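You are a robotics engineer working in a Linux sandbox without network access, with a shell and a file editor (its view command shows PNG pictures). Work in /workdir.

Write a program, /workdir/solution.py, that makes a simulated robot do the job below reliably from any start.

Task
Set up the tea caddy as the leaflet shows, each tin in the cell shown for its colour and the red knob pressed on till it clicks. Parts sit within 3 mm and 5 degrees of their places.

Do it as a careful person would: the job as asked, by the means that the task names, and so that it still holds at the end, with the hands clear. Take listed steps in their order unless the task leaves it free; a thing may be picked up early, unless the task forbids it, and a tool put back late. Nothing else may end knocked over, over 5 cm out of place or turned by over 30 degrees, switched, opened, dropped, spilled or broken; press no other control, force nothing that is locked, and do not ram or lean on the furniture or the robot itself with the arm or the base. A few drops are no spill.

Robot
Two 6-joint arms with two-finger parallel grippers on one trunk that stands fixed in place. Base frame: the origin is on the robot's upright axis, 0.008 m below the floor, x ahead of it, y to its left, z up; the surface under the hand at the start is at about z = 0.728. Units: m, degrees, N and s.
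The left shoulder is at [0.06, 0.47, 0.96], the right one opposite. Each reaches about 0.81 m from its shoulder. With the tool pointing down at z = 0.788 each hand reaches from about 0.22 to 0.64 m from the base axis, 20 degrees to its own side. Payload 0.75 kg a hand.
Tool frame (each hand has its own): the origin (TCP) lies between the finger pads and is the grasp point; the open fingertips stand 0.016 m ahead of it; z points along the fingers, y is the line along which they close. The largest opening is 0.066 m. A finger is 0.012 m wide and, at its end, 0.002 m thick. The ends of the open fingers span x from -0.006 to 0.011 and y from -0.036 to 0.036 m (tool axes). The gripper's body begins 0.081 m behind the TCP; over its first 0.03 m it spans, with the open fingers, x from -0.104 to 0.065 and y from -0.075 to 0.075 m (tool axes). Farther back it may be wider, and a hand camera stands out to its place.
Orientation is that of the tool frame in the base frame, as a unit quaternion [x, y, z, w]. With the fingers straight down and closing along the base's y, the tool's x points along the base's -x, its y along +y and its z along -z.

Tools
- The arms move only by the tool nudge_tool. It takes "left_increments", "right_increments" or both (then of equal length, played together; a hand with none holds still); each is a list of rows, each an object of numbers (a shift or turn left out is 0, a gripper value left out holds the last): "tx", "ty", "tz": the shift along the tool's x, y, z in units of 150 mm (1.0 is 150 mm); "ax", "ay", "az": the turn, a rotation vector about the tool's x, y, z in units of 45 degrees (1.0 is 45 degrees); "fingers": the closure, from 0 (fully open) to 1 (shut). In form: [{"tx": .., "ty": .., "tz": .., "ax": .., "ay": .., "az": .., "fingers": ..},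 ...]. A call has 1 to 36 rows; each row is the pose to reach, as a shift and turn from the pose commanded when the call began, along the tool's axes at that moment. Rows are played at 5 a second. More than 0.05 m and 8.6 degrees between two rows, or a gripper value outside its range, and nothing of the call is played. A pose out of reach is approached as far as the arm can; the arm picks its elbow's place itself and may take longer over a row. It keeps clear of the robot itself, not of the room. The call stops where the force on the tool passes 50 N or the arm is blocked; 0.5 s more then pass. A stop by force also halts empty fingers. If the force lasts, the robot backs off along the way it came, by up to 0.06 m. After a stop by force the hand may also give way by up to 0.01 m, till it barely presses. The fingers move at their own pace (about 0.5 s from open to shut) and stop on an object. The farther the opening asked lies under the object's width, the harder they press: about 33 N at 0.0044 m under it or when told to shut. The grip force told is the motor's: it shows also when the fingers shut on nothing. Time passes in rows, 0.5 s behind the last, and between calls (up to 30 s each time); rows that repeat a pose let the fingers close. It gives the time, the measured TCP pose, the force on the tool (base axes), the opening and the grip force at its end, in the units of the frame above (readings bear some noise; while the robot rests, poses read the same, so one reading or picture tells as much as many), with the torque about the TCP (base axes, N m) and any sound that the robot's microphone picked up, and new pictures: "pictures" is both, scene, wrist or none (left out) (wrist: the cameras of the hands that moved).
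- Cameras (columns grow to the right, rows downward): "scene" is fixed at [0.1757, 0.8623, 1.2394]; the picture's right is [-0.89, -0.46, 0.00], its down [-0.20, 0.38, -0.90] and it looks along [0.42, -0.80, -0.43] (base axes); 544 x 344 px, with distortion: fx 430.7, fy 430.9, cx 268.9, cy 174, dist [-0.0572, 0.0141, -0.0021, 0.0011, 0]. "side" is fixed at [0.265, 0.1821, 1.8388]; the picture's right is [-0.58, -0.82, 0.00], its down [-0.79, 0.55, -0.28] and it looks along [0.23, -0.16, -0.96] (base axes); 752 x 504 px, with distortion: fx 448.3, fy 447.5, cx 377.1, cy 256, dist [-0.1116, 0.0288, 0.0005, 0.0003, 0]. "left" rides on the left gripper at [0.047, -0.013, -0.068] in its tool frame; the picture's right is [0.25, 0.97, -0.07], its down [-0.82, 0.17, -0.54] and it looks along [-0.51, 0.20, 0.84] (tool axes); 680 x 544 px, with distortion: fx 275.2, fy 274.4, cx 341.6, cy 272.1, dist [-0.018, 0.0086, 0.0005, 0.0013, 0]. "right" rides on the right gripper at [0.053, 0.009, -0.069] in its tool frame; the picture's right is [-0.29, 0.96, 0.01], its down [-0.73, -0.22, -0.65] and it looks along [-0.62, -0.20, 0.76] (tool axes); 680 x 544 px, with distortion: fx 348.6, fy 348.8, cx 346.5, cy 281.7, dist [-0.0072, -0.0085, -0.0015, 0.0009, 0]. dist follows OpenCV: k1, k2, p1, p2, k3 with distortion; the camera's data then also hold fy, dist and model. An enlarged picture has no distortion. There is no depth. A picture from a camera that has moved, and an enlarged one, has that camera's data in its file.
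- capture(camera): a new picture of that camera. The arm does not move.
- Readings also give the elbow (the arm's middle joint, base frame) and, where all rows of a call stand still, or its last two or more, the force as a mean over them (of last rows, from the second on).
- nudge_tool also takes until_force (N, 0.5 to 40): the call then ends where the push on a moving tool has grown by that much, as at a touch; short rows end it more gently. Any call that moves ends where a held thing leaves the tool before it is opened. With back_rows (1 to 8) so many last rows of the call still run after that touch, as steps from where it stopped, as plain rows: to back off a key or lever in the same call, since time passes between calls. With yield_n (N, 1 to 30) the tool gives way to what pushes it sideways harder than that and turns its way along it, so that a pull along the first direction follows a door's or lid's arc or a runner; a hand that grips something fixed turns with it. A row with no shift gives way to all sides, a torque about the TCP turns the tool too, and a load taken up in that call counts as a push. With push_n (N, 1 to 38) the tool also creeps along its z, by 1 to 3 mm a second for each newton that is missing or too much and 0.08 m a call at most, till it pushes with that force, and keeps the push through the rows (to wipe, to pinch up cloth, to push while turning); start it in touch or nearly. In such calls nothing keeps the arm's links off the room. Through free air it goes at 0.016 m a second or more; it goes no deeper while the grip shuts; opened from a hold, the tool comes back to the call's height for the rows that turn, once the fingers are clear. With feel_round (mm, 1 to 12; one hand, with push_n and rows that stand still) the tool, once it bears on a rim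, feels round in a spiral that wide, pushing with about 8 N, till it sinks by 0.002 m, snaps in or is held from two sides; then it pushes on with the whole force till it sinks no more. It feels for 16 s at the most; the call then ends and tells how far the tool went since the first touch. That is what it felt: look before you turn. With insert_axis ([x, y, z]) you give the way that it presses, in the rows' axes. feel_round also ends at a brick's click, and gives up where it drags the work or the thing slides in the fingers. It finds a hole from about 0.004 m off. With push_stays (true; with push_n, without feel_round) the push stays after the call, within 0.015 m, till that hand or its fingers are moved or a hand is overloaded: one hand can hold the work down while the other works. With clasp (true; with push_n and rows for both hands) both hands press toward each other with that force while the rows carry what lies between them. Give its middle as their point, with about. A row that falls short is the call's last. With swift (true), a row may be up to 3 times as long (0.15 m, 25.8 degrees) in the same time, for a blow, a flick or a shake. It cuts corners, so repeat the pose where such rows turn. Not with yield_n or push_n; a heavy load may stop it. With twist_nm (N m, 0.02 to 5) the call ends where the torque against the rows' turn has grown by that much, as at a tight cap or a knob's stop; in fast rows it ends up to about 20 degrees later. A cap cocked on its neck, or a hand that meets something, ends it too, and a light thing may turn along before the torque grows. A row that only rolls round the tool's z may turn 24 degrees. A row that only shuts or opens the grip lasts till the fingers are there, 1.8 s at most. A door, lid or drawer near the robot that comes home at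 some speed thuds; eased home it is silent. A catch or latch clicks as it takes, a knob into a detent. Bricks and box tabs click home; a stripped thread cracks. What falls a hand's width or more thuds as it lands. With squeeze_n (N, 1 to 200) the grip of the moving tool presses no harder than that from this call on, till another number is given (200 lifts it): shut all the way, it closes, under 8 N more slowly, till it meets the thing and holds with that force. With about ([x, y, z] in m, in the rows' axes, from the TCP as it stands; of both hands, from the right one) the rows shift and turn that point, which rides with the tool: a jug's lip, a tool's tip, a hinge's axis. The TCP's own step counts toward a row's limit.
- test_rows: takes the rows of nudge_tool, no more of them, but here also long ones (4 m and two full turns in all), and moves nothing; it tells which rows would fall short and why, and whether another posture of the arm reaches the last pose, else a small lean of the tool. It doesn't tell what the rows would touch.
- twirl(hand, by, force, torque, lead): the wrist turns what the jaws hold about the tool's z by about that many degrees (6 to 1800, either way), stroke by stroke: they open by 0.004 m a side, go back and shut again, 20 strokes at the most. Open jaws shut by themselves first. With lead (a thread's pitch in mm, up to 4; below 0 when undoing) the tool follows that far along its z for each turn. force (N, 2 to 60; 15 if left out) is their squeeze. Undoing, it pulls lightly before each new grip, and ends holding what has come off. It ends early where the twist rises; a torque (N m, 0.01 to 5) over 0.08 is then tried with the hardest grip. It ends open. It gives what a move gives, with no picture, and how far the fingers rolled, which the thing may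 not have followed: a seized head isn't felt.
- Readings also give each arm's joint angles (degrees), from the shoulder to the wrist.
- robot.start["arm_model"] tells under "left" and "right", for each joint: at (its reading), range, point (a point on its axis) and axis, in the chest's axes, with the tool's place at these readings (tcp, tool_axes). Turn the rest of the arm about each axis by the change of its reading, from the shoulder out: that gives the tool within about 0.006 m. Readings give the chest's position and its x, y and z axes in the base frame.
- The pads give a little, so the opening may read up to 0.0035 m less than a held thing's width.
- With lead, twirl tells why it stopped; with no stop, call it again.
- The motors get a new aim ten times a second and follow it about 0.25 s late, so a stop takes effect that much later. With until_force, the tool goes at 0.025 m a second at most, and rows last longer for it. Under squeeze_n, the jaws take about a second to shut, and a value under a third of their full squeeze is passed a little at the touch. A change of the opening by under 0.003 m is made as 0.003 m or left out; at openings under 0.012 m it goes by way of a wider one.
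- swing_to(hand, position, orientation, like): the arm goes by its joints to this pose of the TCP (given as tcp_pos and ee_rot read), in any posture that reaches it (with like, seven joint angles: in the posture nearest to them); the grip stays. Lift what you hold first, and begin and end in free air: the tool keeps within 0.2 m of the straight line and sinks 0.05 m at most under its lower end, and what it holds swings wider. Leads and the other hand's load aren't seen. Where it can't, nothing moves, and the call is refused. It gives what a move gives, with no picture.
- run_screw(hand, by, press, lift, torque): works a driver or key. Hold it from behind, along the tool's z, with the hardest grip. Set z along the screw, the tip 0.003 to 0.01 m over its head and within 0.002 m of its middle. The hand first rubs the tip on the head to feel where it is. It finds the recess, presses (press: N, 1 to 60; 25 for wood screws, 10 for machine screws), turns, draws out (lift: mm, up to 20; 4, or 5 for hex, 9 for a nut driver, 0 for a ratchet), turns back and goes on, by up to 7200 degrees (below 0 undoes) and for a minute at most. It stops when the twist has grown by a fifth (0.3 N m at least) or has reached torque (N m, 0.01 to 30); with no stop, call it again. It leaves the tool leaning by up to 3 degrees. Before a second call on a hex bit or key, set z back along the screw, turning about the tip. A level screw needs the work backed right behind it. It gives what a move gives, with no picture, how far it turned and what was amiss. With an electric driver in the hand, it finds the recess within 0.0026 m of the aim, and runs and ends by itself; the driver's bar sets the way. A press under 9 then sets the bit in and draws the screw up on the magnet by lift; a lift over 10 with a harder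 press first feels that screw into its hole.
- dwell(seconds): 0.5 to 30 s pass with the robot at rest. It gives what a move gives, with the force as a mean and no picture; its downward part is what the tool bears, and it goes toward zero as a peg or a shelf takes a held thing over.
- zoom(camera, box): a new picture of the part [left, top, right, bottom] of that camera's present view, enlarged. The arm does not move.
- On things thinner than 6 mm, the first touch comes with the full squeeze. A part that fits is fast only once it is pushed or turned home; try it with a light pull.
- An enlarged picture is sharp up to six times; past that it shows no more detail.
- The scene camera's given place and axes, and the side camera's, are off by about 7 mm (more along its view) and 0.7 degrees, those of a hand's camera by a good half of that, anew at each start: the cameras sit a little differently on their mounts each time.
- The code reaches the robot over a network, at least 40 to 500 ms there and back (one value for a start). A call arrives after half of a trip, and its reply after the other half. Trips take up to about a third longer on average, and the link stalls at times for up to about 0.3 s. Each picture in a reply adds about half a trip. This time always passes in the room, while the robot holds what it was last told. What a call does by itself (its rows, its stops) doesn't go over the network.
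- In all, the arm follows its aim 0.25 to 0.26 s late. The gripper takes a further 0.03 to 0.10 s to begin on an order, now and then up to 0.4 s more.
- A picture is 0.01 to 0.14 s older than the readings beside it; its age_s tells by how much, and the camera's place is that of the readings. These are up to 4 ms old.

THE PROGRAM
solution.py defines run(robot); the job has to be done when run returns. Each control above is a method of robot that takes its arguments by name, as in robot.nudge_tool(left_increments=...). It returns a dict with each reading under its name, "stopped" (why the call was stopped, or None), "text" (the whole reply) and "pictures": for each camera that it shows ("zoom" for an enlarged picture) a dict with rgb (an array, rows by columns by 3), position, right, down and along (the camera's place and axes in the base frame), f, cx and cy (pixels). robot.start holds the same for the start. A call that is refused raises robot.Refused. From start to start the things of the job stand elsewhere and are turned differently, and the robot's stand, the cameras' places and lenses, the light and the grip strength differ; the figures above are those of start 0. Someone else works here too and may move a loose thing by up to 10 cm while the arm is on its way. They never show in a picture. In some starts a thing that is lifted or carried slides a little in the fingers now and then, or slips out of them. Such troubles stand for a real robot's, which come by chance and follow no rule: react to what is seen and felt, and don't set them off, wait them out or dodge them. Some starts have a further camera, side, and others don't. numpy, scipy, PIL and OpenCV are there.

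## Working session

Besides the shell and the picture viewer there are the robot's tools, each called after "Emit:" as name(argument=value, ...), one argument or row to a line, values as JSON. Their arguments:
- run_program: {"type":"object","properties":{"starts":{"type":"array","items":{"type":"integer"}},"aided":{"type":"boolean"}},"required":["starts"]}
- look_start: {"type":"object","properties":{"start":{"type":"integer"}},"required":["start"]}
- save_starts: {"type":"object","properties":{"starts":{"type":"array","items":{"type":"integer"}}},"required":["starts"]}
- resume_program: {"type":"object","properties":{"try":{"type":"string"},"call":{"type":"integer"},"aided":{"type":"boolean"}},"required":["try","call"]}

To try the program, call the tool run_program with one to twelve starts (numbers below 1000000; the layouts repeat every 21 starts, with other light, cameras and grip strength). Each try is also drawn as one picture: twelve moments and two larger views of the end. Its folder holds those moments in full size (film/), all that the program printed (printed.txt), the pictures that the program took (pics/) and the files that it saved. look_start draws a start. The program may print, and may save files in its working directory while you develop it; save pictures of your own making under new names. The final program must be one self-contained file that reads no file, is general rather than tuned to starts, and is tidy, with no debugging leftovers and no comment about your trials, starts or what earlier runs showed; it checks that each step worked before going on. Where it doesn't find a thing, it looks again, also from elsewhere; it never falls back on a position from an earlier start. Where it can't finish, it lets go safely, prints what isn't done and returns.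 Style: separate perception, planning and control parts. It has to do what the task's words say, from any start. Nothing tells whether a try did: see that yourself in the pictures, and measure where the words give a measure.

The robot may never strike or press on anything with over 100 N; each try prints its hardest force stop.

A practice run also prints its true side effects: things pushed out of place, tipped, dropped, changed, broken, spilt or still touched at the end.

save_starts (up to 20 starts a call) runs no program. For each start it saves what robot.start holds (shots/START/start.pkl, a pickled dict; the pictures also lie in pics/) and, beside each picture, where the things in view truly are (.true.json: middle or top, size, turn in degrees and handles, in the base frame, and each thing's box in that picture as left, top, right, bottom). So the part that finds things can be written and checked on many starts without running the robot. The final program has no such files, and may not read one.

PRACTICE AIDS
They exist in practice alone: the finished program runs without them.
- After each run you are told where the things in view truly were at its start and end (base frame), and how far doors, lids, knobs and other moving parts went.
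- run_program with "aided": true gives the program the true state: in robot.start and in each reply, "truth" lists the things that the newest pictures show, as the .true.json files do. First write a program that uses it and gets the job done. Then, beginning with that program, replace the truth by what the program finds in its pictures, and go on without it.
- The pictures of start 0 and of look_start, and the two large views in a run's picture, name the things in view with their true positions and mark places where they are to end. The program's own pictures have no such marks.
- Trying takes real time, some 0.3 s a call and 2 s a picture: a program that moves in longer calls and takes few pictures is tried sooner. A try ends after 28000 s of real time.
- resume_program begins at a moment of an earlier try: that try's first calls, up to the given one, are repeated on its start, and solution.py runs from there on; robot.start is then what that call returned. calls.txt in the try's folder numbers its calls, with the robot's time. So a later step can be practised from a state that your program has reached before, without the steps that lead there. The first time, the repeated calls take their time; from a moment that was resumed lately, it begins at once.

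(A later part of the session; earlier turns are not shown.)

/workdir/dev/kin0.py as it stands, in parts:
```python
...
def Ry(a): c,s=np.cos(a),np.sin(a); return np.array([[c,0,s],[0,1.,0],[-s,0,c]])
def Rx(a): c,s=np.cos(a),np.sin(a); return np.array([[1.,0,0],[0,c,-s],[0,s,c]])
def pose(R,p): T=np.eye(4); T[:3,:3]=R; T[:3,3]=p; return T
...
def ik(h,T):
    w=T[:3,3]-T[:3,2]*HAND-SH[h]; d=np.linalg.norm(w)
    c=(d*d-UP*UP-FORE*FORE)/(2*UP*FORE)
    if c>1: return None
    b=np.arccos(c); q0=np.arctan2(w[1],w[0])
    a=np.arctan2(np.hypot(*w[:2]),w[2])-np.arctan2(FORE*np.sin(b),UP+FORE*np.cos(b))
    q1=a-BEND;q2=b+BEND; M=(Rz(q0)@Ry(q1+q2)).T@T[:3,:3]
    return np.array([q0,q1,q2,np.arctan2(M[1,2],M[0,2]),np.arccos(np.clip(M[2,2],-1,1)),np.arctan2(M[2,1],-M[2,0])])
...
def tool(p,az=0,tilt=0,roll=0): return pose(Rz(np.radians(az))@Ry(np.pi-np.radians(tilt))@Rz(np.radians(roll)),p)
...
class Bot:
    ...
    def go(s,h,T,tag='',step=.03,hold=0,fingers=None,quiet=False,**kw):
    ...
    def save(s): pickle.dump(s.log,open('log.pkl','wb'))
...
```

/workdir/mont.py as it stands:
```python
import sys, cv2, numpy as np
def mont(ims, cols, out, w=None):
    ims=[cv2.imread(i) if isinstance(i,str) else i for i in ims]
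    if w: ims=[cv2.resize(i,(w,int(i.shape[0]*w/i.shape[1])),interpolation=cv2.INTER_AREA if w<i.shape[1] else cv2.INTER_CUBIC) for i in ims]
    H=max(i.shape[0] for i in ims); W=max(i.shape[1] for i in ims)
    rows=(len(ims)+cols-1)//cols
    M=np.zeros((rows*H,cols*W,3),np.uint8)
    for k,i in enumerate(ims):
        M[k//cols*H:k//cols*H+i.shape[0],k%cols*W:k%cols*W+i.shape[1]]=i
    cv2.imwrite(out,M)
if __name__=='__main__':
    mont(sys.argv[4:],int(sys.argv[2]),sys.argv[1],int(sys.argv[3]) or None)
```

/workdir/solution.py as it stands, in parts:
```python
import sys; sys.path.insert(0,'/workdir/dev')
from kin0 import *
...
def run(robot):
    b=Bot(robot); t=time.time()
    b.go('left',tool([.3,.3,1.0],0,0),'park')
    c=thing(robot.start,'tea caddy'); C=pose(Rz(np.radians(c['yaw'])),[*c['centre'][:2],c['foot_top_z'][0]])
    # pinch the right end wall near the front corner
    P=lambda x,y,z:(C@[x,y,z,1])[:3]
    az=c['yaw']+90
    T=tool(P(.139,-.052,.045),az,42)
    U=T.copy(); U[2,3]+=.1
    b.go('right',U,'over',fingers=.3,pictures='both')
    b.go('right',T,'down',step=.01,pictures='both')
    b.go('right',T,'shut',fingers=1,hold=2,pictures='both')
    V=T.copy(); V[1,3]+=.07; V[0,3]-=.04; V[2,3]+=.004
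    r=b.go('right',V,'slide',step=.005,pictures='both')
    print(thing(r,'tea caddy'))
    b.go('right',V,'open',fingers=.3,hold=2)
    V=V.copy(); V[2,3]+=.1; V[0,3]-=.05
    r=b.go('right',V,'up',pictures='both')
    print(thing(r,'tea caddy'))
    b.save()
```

View /workdir/v/a.png

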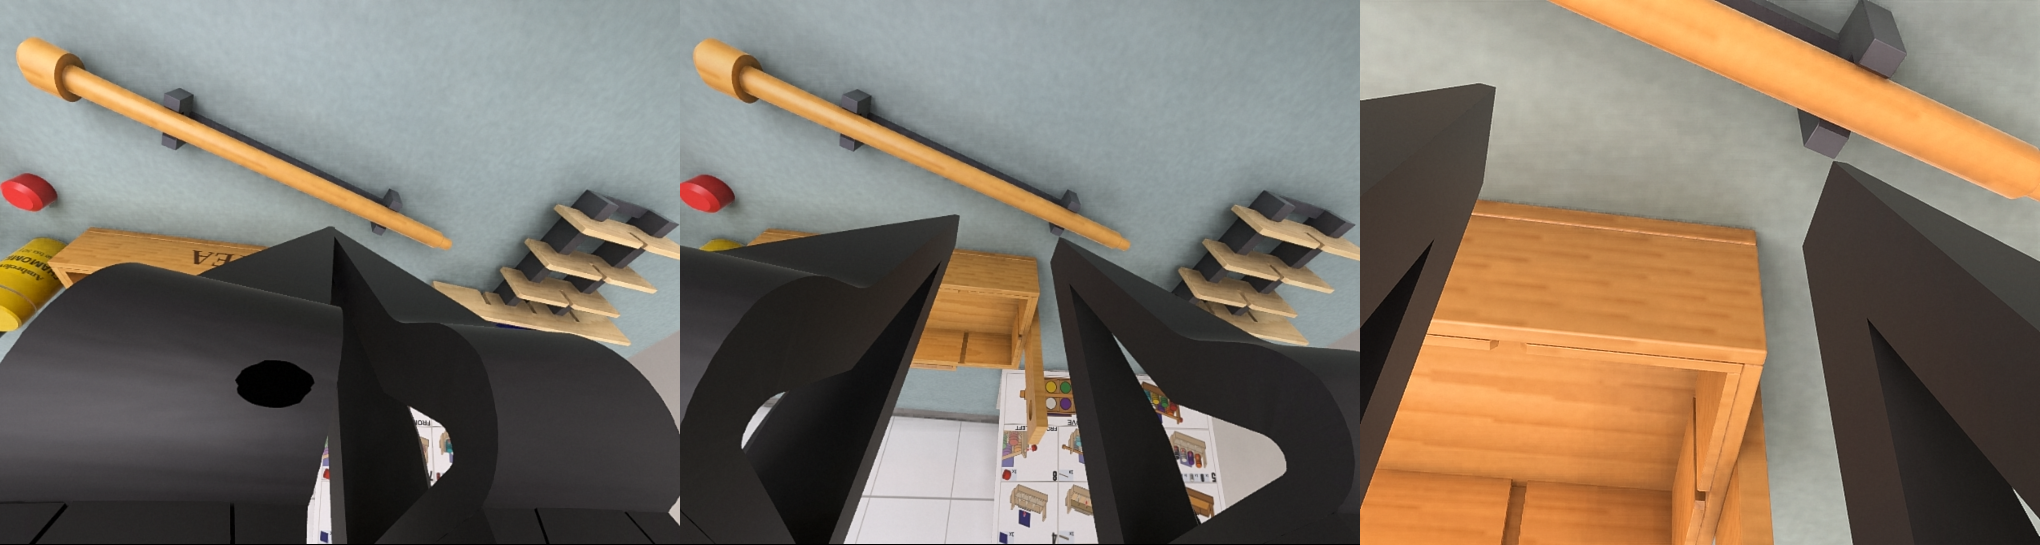

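Emit:
run_program(
  starts=[0],
  aided=true,
)

```text
start 0: the program ran to its end; ended at 16 s after 7 calls; force stops 0; side effects: none; picture: runs/007_start0/film.png
truly, at the start (base frame, m): tea caddy middle [0.593, -0.031, 0.812], turned -86.0 degrees; short divider middle [0.392, 0.352, 0.76], turned -93.0 degrees; short divider middle [0.435, 0.35, 0.76], turned -93.0 degrees; short divider middle [0.477, 0.348, 0.76], turned -93.0 degrees; long divider middle [0.52, 0.346, 0.76], turned -93.0 degrees; tea menu card middle [0.562, 0.344, 0.798], turned -93.0 degrees; assam tea tin middle [0.436, -0.408, 0.774], turned -80.0 degrees; green tea tin middle [0.694, -0.243, 0.774], turned -101.0 degrees; chamomile tea tin middle [0.569, -0.23, 0.774], turned -109.0 degrees; mint tea tin middle [0.544, -0.38, 0.774], turned -92.0 degrees; rooibos tea tin middle [0.514, -0.31, 0.774], turned -72.0 degrees; berry tea tin middle [0.353, -0.251, 0.774], turned -64.0 degrees; jasmine tea tin middle [0.63, -0.431, 0.774], turned -91.0 degrees; chai tea tin middle [0.68, -0.339, 0.774], turned -92.0 degrees; caddy handle middle [0.407, 0.02, 0.754], turned 167.0 degrees; handle knob middle [0.484, -0.215, 0.739], turned -127.0 degrees
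truly, at the end (base frame, m): tea caddy middle [0.552, 0.036, 0.812], turned -87.0 degrees; short divider middle [0.392, 0.352, 0.76], turned -93.0 degrees; short divider middle [0.435, 0.35, 0.76], turned -93.0 degrees; short divider middle [0.477, 0.348, 0.76], turned -93.0 degrees; long divider middle [0.52, 0.346, 0.76], turned -93.0 degrees; tea menu card middle [0.562, 0.344, 0.798], turned -93.0 degrees; assam tea tin middle [0.436, -0.408, 0.774], turned -80.0 degrees; green tea tin middle [0.694, -0.243, 0.774], turned -101.0 degrees; chamomile tea tin middle [0.57, -0.231, 0.774], turned -109.0 degrees; mint tea tin middle [0.544, -0.38, 0.774], turned -92.0 degrees; rooibos tea tin middle [0.514, -0.31, 0.774], turned -72.0 degrees; berry tea tin middle [0.353, -0.251, 0.774], turned -64.0 degrees; jasmine tea tin middle [0.63, -0.431, 0.774], turned -91.0 degrees; chai tea tin middle [0.68, -0.339, 0.774], turned -92.0 degrees; caddy handle middle [0.407, 0.02, 0.754], turned 167.0 degrees; handle knob middle [0.484, -0.215, 0.739], turned -127.0 degrees
park     t=2.7 [299.8 298.3 999.4] dp [-0.2 -1.7 -0.6] dq [ 0.22  0.1   0.02 -0.78 -0.23  0.63] F [2.3, -2.2, 0.7] 0.066 
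over     t=4.9 [ 550.7 -176.   874.9] dp [-0.1 -2.7  1.9] dq [-0.12 -0.38  0.31 -0.21  0.27  0.13] F [-1.9, -1.6, 1.2] 0.046 
down     t=7.5 [ 555.6 -173.   784.9] dp [ 4.8  0.3 11.9] dq [-0.18 -1.05 -0.32  0.51  0.41 -0.81] F [-2.5, -2.5, 7.3] 0.046 
shut     t=9.0 [ 557.1 -173.4  782.8] dp [ 6.3 -0.1  9.8] dq [-0.33 -0.66 -0.53 -0.2   0.2  -0.06] F [0.9, -0.5, 4.0] 0.0104 
slide    t=13.0 [ 518.4 -111.8  782.7] dp [ 7.6 -8.5  5.7] dq [-1.03 -0.7   0.53 -1.34 -0.    0.78] F [-2.7, -3.8, 4.9] 0.0104 
{'name': 'tea caddy', 'centre': [0.553, 0.036, 0.812], 'size': [0.314, 0.167, 0.167], 'yaw': -86.0, 'tilt': 0, 'foot_top_z': [0.728, 0.895]}
open     t=14.9 [ 518.2 -111.5  782.7] dp [ 7.4 -8.2  5.7] dq [-0.99 -0.69  0.5  -1.31  0.03  0.78] F [-0.1, 0.5, 0.0] 0.0463 
up       t=16.3 [ 465.1 -105.   869.3] dp [ 4.3 -1.7 -7.7] dq [-0.26  1.33 -0.45 -1.43  0.1   1.01] F [1.7, 2.9, -1.3] 0.0463 
{'name': 'tea caddy', 'centre': [0.552, 0.036, 0.812], 'size': [0.314, 0.167, 0.167], 'yaw': -87.0, 'tilt': 0, 'foot_top_z': [0.728, 0.895]}
```

```bash
cd /workdir
cat > dev/cam0.py <<'E'
import numpy as np, cv2
class Cam:
    def __init__(s,p):
        s.T=np.eye(4); R=np.array([p['right'],p['down'],p['along']]).T; u,_,v=np.linalg.svd(R); s.T[:3,:3]=u@v; s.T[:3,3]=p['position']
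        s.f=np.array([p['f'],p.get('fy',p['f'])]); s.c=np.array([p['cx'],p['cy']]); s.d=np.array(p.get('dist',[0]*5),float); s.rgb=p['rgb']
    def proj(s,P):
        Q=(P-s.T[:3,3])@s.T[:3,:3]; x,y=Q[...,0]/Q[...,2],Q[...,1]/Q[...,2]; k1,k2,p1,p2,k3=s.d; r=x*x+y*y; g=1+r*(k1+r*(k2+r*k3))
        return np.stack([x*g+2*p1*x*y+p2*(r+2*x*x),y*g+p1*(r+2*y*y)+2*p2*x*y],-1)*s.f+s.c
E
python3 - <<'E'
import sys; sys.path.insert(0,'/workdir/dev')
import pickle,json
from cam0 import *
from mont import mont
ims=[]
for s in range(20):
    d=pickle.load(open(f'/workdir/shots/{s}/start.pkl','rb'))
    T={t['name']:t for t in json.load(open(f'/workdir/shots/{s}/pics/000_side.true.json'))['things']}
    z=T['tea caddy']['foot_top_z'][0]
    c=Cam(d['pictures']['side']); k=.0025
    X,Y=np.meshgrid(np.arange(.9,.05,-k),np.arange(.6,-.6,-k),indexing='ij')
    uv=c.proj(np.stack([X,Y,X*0+z],-1)).astype(np.float32)
    im=cv2.remap(c.rgb[...,::-1].copy(),uv[...,0],uv[...,1],cv2.INTER_LINEAR)
    for x in [.1,.2,.3,.4]: cv2.line(im,(0,int((.9-x)/k)),(1000,int((.9-x)/k)),(0,255,255),1)
    cv2.line(im,(240,200),(240,400),(0,255,255),1); cv2.putText(im,str(s),(5,20),0,.7,(0,0,255),2)
    ims.append(im)
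mont(ims,4,'v/a.png')
E
```

```text
(no output)
```

View /workdir/v/a.png

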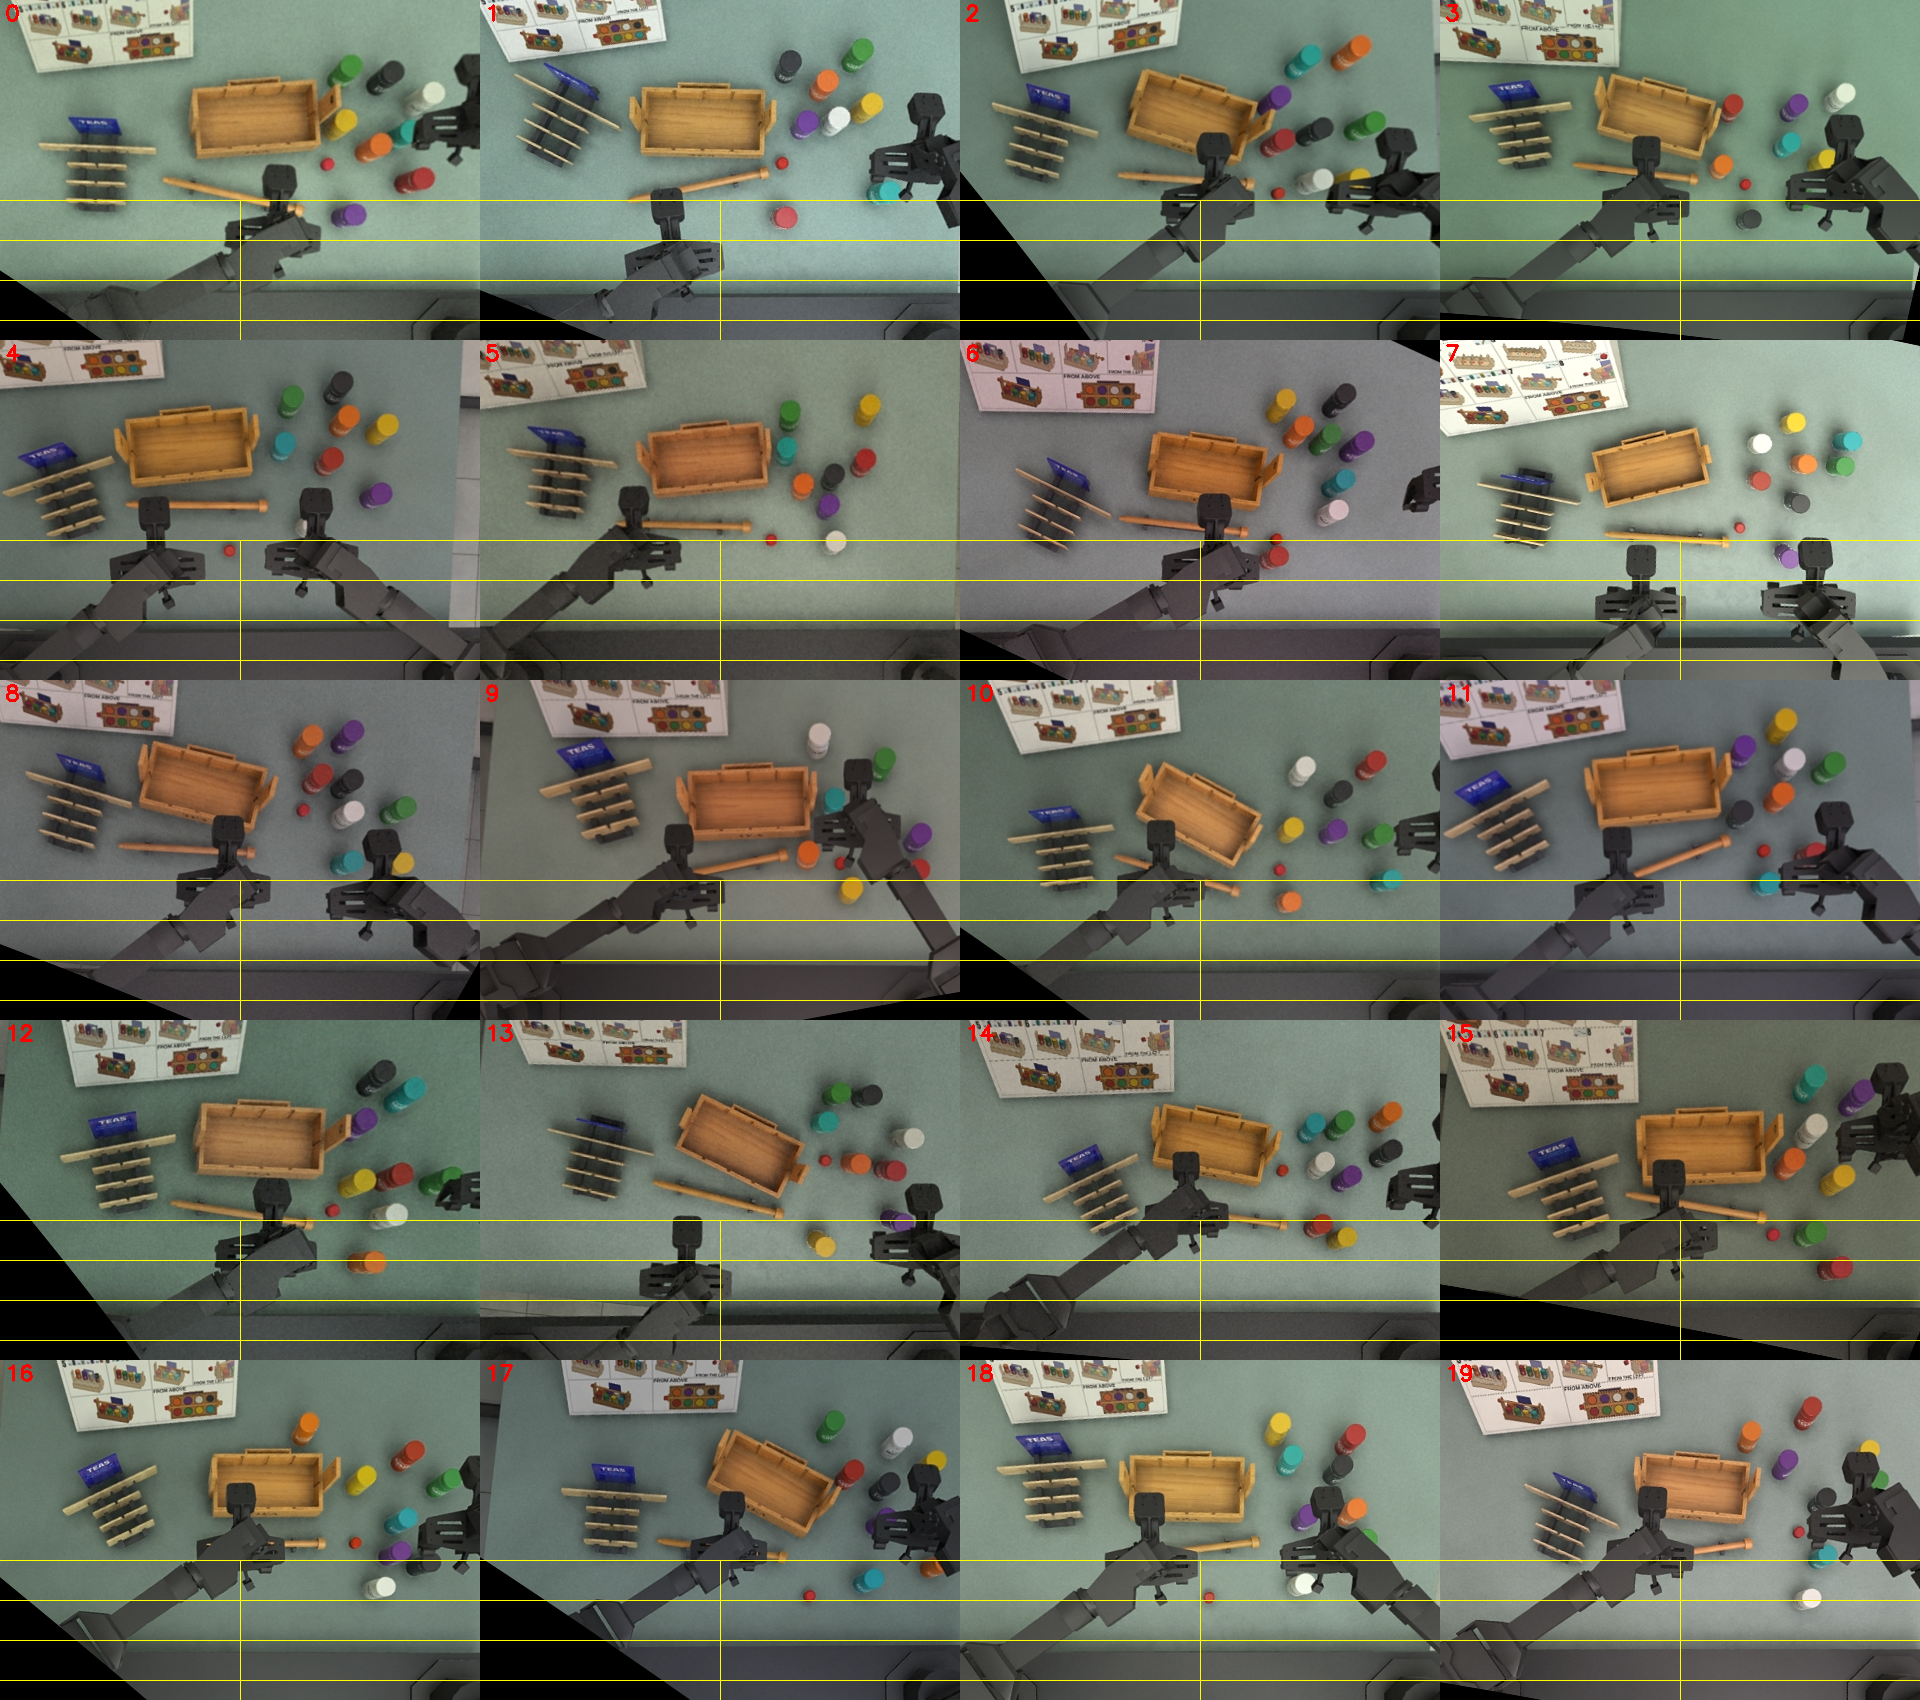

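```bash
cd /workdir
cat > solution.py <<'E'
import sys; sys.path.insert(0,'/workdir/dev')
from kin0 import *
from cam0 import *
def thing(r,n): return [t for t in r['truth'] if t['name']==n][0]
def run(robot):
    b=Bot(robot); rng=np.random.default_rng(int(robot.start['pictures']['left']['f']*10))
    S=robot.start
    b.go('left',tool([.25,.62,1.0],0,0),'park',quiet=True)
    b.go('right',tool([.3,-.55,1.0],0,0),'park',quiet=True)
    Z=[]
    for cn in ['side','scene']:
        c=Cam(S['pictures'][cn])
        for n,off,rad in [('tea caddy',(0,0,-.03),.17),('tea caddy',(0,.09,-.02),.08),('tea caddy',(0,-.09,-.02),.08),('long divider',(-.04,0,0),.15),('caddy handle',(0,.09,0),.09),('caddy handle',(0.03,-.14,0),.09),('rooibos tea tin',(0,0,0),.2)]:
            p=np.add(thing(S,n)['centre'],off); uv=c.proj(p); r=rad*c.f[0]/np.linalg.norm(p-c.T[:3,3]); H,W=c.rgb.shape[:2]
            box=[int(max(0,uv[0]-r*1.1)),int(max(0,uv[1]-r*.9)),int(min(W,uv[0]+r*1.1)),int(min(H,uv[1]+r*.9))]
            try: Z.append((cn,n,box,robot.zoom(camera=cn,box=box)['pictures']['zoom']))
            except robot.Refused as e: print(e)
    pickle.dump(Z,open('zoom.pkl','wb'))
    c=np.array(thing(S,'tea caddy')['centre']); c[2]-=.05
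    for h,sg in [('left',1),('right',-1)]:
        k=0
        while k<22:
            p=np.array([rng.uniform(.36,.62),sg*rng.uniform(-.06,.3),rng.uniform(.96,1.08)]); d=c-p
            az=np.degrees(np.arctan2(d[1],d[0])); tl=np.degrees(np.arctan2(np.hypot(*d[:2]),-d[2]))
            T=tool(p,az,tl,az+rng.uniform(-50,50)+sg*35)@pose(Ry(np.radians(rng.uniform(10,22)))@Rx(np.radians(sg*8)),[0,0,0])
            q=ik(h,T)
            if q is None or q[2]<np.radians(30) or q[4]<np.radians(20) or abs(q[3])>1.3 or q[4]>2.1 or abs(q[5])>2.5 or np.linalg.norm(d)>.4: continue
            k+=1
            b.go(h,T,'cal',hold=1,pictures='wrist',quiet=True)
        for f in [.2,.4,.6,.8,1,0]: b.go(h,tool([.33,sg*.0,.9],0,10),'fing',hold=2,fingers=f,pictures='wrist',quiet=True)
        b.go(h,tool([.3,sg*.55,1.0],0,0),'park',quiet=True)
    b.save()
E
```

```text
(no output)
```

Emit:
run_program(
  starts=[0,21,42,63,84],
  aided=true,
)

```text
start 0: the program ran to its end; ended at 135 s after 74 calls; force stops 0; side effects: none; picture: runs/008_start0/film.png
truly, at the start (base frame, m): tea caddy middle [0.593, -0.031, 0.812], turned -86.0 degrees; short divider middle [0.392, 0.352, 0.76], turned -93.0 degrees; short divider middle [0.435, 0.35, 0.76], turned -93.0 degrees; short divider middle [0.477, 0.348, 0.76], turned -93.0 degrees; long divider middle [0.52, 0.346, 0.76], turned -93.0 degrees; tea menu card middle [0.562, 0.344, 0.798], turned -93.0 degrees; assam tea tin middle [0.436, -0.408, 0.774], turned -80.0 degrees; green tea tin middle [0.694, -0.243, 0.774], turned -101.0 degrees; chamomile tea tin middle [0.569, -0.23, 0.774], turned -109.0 degrees; mint tea tin middle [0.544, -0.38, 0.774], turned -92.0 degrees; rooibos tea tin middle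 [0.514, -0.31, 0.774], turned -72.0 degrees; berry tea tin middle [0.353, -0.251, 0.774], turned -64.0 degrees; jasmine tea tin middle [0.63, -0.431, 0.774], turned -91.0 degrees; chai tea tin middle [0.68, -0.339, 0.774], turned -92.0 degrees; caddy handle middle [0.407, 0.02, 0.754], turned 167.0 degrees; handle knob middle [0.484, -0.215, 0.739], turned -127.0 degrees
truly, at the end (base frame, m): tea caddy middle [0.593, -0.031, 0.812], turned -86.0 degrees; short divider middle [0.392, 0.352, 0.76], turned -93.0 degrees; short divider middle [0.435, 0.35, 0.76], turned -93.0 degrees; short divider middle [0.477, 0.348, 0.76], turned -93.0 degrees; long divider middle [0.52, 0.346, 0.76], turned -93.0 degrees; tea menu card middle [0.562, 0.344, 0.798], turned -93.0 degrees; assam tea tin middle [0.436, -0.408, 0.774], turned -80.0 degrees; green tea tin middle [0.694, -0.243, 0.774], turned -101.0 degrees; chamomile tea tin middle [0.569, -0.23, 0.774], turned -109.0 degrees; mint tea tin middle [0.544, -0.38, 0.774], turned -92.0 degrees; rooibos tea tin middle [0.514, -0.31, 0.774], turned -72.0 degrees; berry tea tin middle [0.353, -0.251, 0.774], turned -64.0 degrees; jasmine tea tin middle [0.63, -0.431, 0.774], turned -91.0 degrees; chai tea tin middle [0.68, -0.339, 0.774], turned -92.0 degrees; caddy handle middle [0.407, 0.02, 0.754], turned 167.0 degrees; handle knob middle [0.484, -0.215, 0.739], turned -127.0 degrees

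start 21: the program ran to its end; ended at 142 s after 74 calls; force stops 0; side effects: none; picture: runs/008_start21/film.png
truly, at the start (base frame, m): tea caddy middle [0.593, -0.031, 0.812], turned -86.0 degrees; short divider middle [0.392, 0.352, 0.76], turned -93.0 degrees; short divider middle [0.435, 0.35, 0.76], turned -93.0 degrees; short divider middle [0.477, 0.348, 0.76], turned -93.0 degrees; long divider middle [0.52, 0.346, 0.76], turned -93.0 degrees; tea menu card middle [0.562, 0.344, 0.798], turned -93.0 degrees; assam tea tin middle [0.436, -0.408, 0.774], turned -80.0 degrees; green tea tin middle [0.694, -0.243, 0.774], turned -101.0 degrees; chamomile tea tin middle [0.569, -0.23, 0.774], turned -109.0 degrees; mint tea tin middle [0.544, -0.38, 0.774], turned -92.0 degrees; rooibos tea tin middle [0.514, -0.31, 0.774], turned -72.0 degrees; berry tea tin middle [0.353, -0.251, 0.774], turned -64.0 degrees; jasmine tea tin middle [0.63, -0.431, 0.774], turned -91.0 degrees; chai tea tin middle [0.68, -0.339, 0.774], turned -92.0 degrees; caddy handle middle [0.407, 0.02, 0.754], turned 167.0 degrees; handle knob middle [0.484, -0.215, 0.739], turned -127.0 degrees
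truly, at the end (base frame, m): tea caddy middle [0.593, -0.031, 0.812], turned -86.0 degrees; short divider middle [0.392, 0.352, 0.76], turned -93.0 degrees; short divider middle [0.435, 0.35, 0.76], turned -93.0 degrees; short divider middle [0.477, 0.348, 0.76], turned -93.0 degrees; long divider middle [0.52, 0.346, 0.76], turned -93.0 degrees; tea menu card middle [0.562, 0.344, 0.798], turned -93.0 degrees; assam tea tin middle [0.436, -0.408, 0.774], turned -80.0 degrees; green tea tin middle [0.694, -0.243, 0.774], turned -101.0 degrees; chamomile tea tin middle [0.569, -0.23, 0.774], turned -109.0 degrees; mint tea tin middle [0.544, -0.38, 0.774], turned -92.0 degrees; rooibos tea tin middle [0.514, -0.31, 0.774], turned -72.0 degrees; berry tea tin middle [0.353, -0.251, 0.774], turned -64.0 degrees; jasmine tea tin middle [0.63, -0.431, 0.774], turned -91.0 degrees; chai tea tin middle [0.68, -0.339, 0.774], turned -92.0 degrees; caddy handle middle [0.407, 0.02, 0.754], turned 167.0 degrees; handle knob middle [0.484, -0.215, 0.739], turned -127.0 degrees

start 42: the program ran to its end; ended at 140 s after 74 calls; force stops 0; side effects: none; picture: runs/008_start42/film.png
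truly, at the start (base frame, m): tea caddy middle [0.593, -0.031, 0.812], turned -86.0 degrees; short divider middle [0.392, 0.352, 0.76], turned -93.0 degrees; short divider middle [0.435, 0.35, 0.76], turned -93.0 degrees; short divider middle [0.477, 0.348, 0.76], turned -93.0 degrees; long divider middle [0.52, 0.346, 0.76], turned -93.0 degrees; tea menu card middle [0.562, 0.344, 0.798], turned -93.0 degrees; assam tea tin middle [0.436, -0.408, 0.774], turned -80.0 degrees; green tea tin middle [0.694, -0.243, 0.774], turned -101.0 degrees; chamomile tea tin middle [0.569, -0.23, 0.774], turned -109.0 degrees; mint tea tin middle [0.544, -0.38, 0.774], turned -92.0 degrees; rooibos tea tin middle [0.514, -0.31, 0.774], turned -72.0 degrees; berry tea tin middle [0.353, -0.251, 0.774], turned -64.0 degrees; jasmine tea tin middle [0.63, -0.431, 0.774], turned -91.0 degrees; chai tea tin middle [0.68, -0.339, 0.774], turned -92.0 degrees; caddy handle middle [0.407, 0.02, 0.754], turned 167.0 degrees; handle knob middle [0.484, -0.215, 0.739], turned -127.0 degrees
truly, at the end (base frame, m): tea caddy middle [0.593, -0.031, 0.812], turned -86.0 degrees; short divider middle [0.392, 0.352, 0.76], turned -93.0 degrees; short divider middle [0.435, 0.35, 0.76], turned -93.0 degrees; short divider middle [0.477, 0.348, 0.76], turned -93.0 degrees; long divider middle [0.52, 0.346, 0.76], turned -93.0 degrees; tea menu card middle [0.562, 0.344, 0.798], turned -93.0 degrees; assam tea tin middle [0.436, -0.408, 0.774], turned -80.0 degrees; green tea tin middle [0.694, -0.243, 0.774], turned -101.0 degrees; chamomile tea tin middle [0.569, -0.23, 0.774], turned -109.0 degrees; mint tea tin middle [0.544, -0.38, 0.774], turned -92.0 degrees; rooibos tea tin middle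 [0.514, -0.31, 0.774], turned -72.0 degrees; berry tea tin middle [0.353, -0.251, 0.774], turned -64.0 degrees; jasmine tea tin middle [0.63, -0.431, 0.774], turned -91.0 degrees; chai tea tin middle [0.68, -0.339, 0.774], turned -92.0 degrees; caddy handle middle [0.407, 0.02, 0.754], turned 167.0 degrees; handle knob middle [0.484, -0.215, 0.739], turned -127.0 degrees

start 63: the program ran to its end; ended at 138 s after 74 calls; force stops 0; side effects: none; picture: runs/008_start63/film.png
truly, at the start (base frame, m): tea caddy middle [0.593, -0.031, 0.812], turned -86.0 degrees; short divider middle [0.392, 0.352, 0.76], turned -93.0 degrees; short divider middle [0.434, 0.35, 0.76], turned -93.0 degrees; short divider middle [0.477, 0.348, 0.76], turned -93.0 degrees; long divider middle [0.52, 0.346, 0.76], turned -93.0 degrees; tea menu card middle [0.562, 0.344, 0.798], turned -93.0 degrees; assam tea tin middle [0.436, -0.408, 0.774], turned -80.0 degrees; green tea tin middle [0.694, -0.243, 0.774], turned -101.0 degrees; chamomile tea tin middle [0.57, -0.23, 0.774], turned -109.0 degrees; mint tea tin middle [0.544, -0.379, 0.774], turned -92.0 degrees; rooibos tea tin middle [0.514, -0.31, 0.774], turned -72.0 degrees; berry tea tin middle [0.353, -0.251, 0.774], turned -64.0 degrees; jasmine tea tin middle [0.63, -0.431, 0.774], turned -91.0 degrees; chai tea tin middle [0.68, -0.339, 0.774], turned -92.0 degrees; caddy handle middle [0.407, 0.021, 0.754], turned 167.0 degrees; handle knob middle [0.484, -0.215, 0.739], turned -127.0 degrees
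truly, at the end (base frame, m): tea caddy middle [0.593, -0.031, 0.812], turned -86.0 degrees; short divider middle [0.392, 0.352, 0.76], turned -93.0 degrees; short divider middle [0.434, 0.35, 0.76], turned -93.0 degrees; short divider middle [0.477, 0.348, 0.76], turned -93.0 degrees; long divider middle [0.52, 0.346, 0.76], turned -93.0 degrees; tea menu card middle [0.562, 0.344, 0.798], turned -93.0 degrees; assam tea tin middle [0.436, -0.408, 0.774], turned -80.0 degrees; green tea tin middle [0.694, -0.243, 0.774], turned -101.0 degrees; chamomile tea tin middle [0.57, -0.23, 0.774], turned -109.0 degrees; mint tea tin middle [0.544, -0.379, 0.774], turned -92.0 degrees; rooibos tea tin middle [0.514, -0.31, 0.774], turned -72.0 degrees; berry tea tin middle [0.353, -0.251, 0.774], turned -64.0 degrees; jasmine tea tin middle [0.63, -0.431, 0.774], turned -91.0 degrees; chai tea tin middle [0.68, -0.339, 0.774], turned -92.0 degrees; caddy handle middle [0.407, 0.021, 0.754], turned 167.0 degrees; handle knob middle [0.484, -0.215, 0.739], turned -127.0 degrees

start 84: the program ran to its end; ended at 157 s after 74 calls; force stops 0; side effects: none; picture: runs/008_start84/film.png
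truly, at the start (base frame, m): tea caddy middle [0.593, -0.031, 0.812], turned -86.0 degrees; short divider middle [0.392, 0.352, 0.76], turned -93.0 degrees; short divider middle [0.435, 0.35, 0.76], turned -93.0 degrees; short divider middle [0.477, 0.348, 0.76], turned -93.0 degrees; long divider middle [0.52, 0.346, 0.76], turned -93.0 degrees; tea menu card middle [0.562, 0.344, 0.798], turned -93.0 degrees; assam tea tin middle [0.436, -0.408, 0.774], turned -80.0 degrees; green tea tin middle [0.694, -0.243, 0.774], turned -101.0 degrees; chamomile tea tin middle [0.569, -0.23, 0.774], turned -109.0 degrees; mint tea tin middle [0.544, -0.38, 0.774], turned -92.0 degrees; rooibos tea tin middle [0.514, -0.31, 0.774], turned -72.0 degrees; berry tea tin middle [0.353, -0.251, 0.774], turned -64.0 degrees; jasmine tea tin middle [0.63, -0.431, 0.774], turned -91.0 degrees; chai tea tin middle [0.68, -0.339, 0.774], turned -92.0 degrees; caddy handle middle [0.407, 0.02, 0.754], turned 167.0 degrees; handle knob middle [0.484, -0.215, 0.739], turned -127.0 degrees
truly, at the end (base frame, m): tea caddy middle [0.593, -0.031, 0.812], turned -86.0 degrees; short divider middle [0.392, 0.352, 0.76], turned -93.0 degrees; short divider middle [0.435, 0.35, 0.76], turned -93.0 degrees; short divider middle [0.477, 0.348, 0.76], turned -93.0 degrees; long divider middle [0.52, 0.346, 0.76], turned -93.0 degrees; tea menu card middle [0.562, 0.344, 0.798], turned -93.0 degrees; assam tea tin middle [0.436, -0.408, 0.774], turned -80.0 degrees; green tea tin middle [0.694, -0.243, 0.774], turned -101.0 degrees; chamomile tea tin middle [0.569, -0.23, 0.774], turned -109.0 degrees; mint tea tin middle [0.544, -0.38, 0.774], turned -92.0 degrees; rooibos tea tin middle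 [0.514, -0.31, 0.774], turned -72.0 degrees; berry tea tin middle [0.353, -0.251, 0.774], turned -64.0 degrees; jasmine tea tin middle [0.63, -0.431, 0.774], turned -91.0 degrees; chai tea tin middle [0.68, -0.339, 0.774], turned -92.0 degrees; caddy handle middle [0.407, 0.02, 0.754], turned 167.0 degrees; handle knob middle [0.484, -0.215, 0.739], turned -127.0 degrees
```

```bash
cd /workdir; ls -la --time-style=full-iso runs/*/log.pkl; df -h . | tail -1; free -g
```

```text
-rw-r--r-- 1 agent agent  4170612 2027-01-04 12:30:44.450700669 +0000 runs/006_start0/log.pkl
-rw-r--r-- 1 agent agent 12317140 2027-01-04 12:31:41.758703086 +0000 runs/007_start0/log.pkl
-rw-r--r-- 1 agent agent 66363716 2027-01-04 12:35:29.478712691 +0000 runs/008_start0/log.pkl
-rw-r--r-- 1 agent agent 66363687 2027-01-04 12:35:34.250712892 +0000 runs/008_start21/log.pkl
-rw-r--r-- 1 agent agent 66363754 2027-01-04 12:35:46.746713419 +0000 runs/008_start42/log.pkl
-rw-r--r-- 1 agent agent 66363545 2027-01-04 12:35:32.694712827 +0000 runs/008_start63/log.pkl
-rw-r--r-- 1 agent agent 66363751 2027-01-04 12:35:41.978713218 +0000 runs/008_start84/log.pkl
/dev/vda        252G  2.3G   79G   3% /
               total        used        free      shared  buff/cache   available
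Mem:               3           0           3           0           0           3
Swap:              0           0           0
```

```bash
cd /workdir
R=runs/008_start84/pics; ls $R | grep png | head -30 | tr '\n' ' '; python3 mont.py v/a.png 3 660 $(ls $R/*zoom.png | sed -n '1p;2p;3p;4p;6p;8p;9p;10p;13p')
```

```text
000_left.png 000_right.png 000_scene.png 000_side.png 004_zoom.png 005_zoom.png 006_zoom.png 007_zoom.png 008_zoom.png 009_zoom.png 010_zoom.png 011_zoom.png 012_zoom.png 013_zoom.png 014_zoom.png 015_zoom.png 016_zoom.png 017_zoom.png 018_left.png 020_left.png 021_left.png 022_left.png 024_left.png 025_left.png 027_left.png 028_left.png 029_left.png 031_left.png 032_left.png 034_left.png 
```

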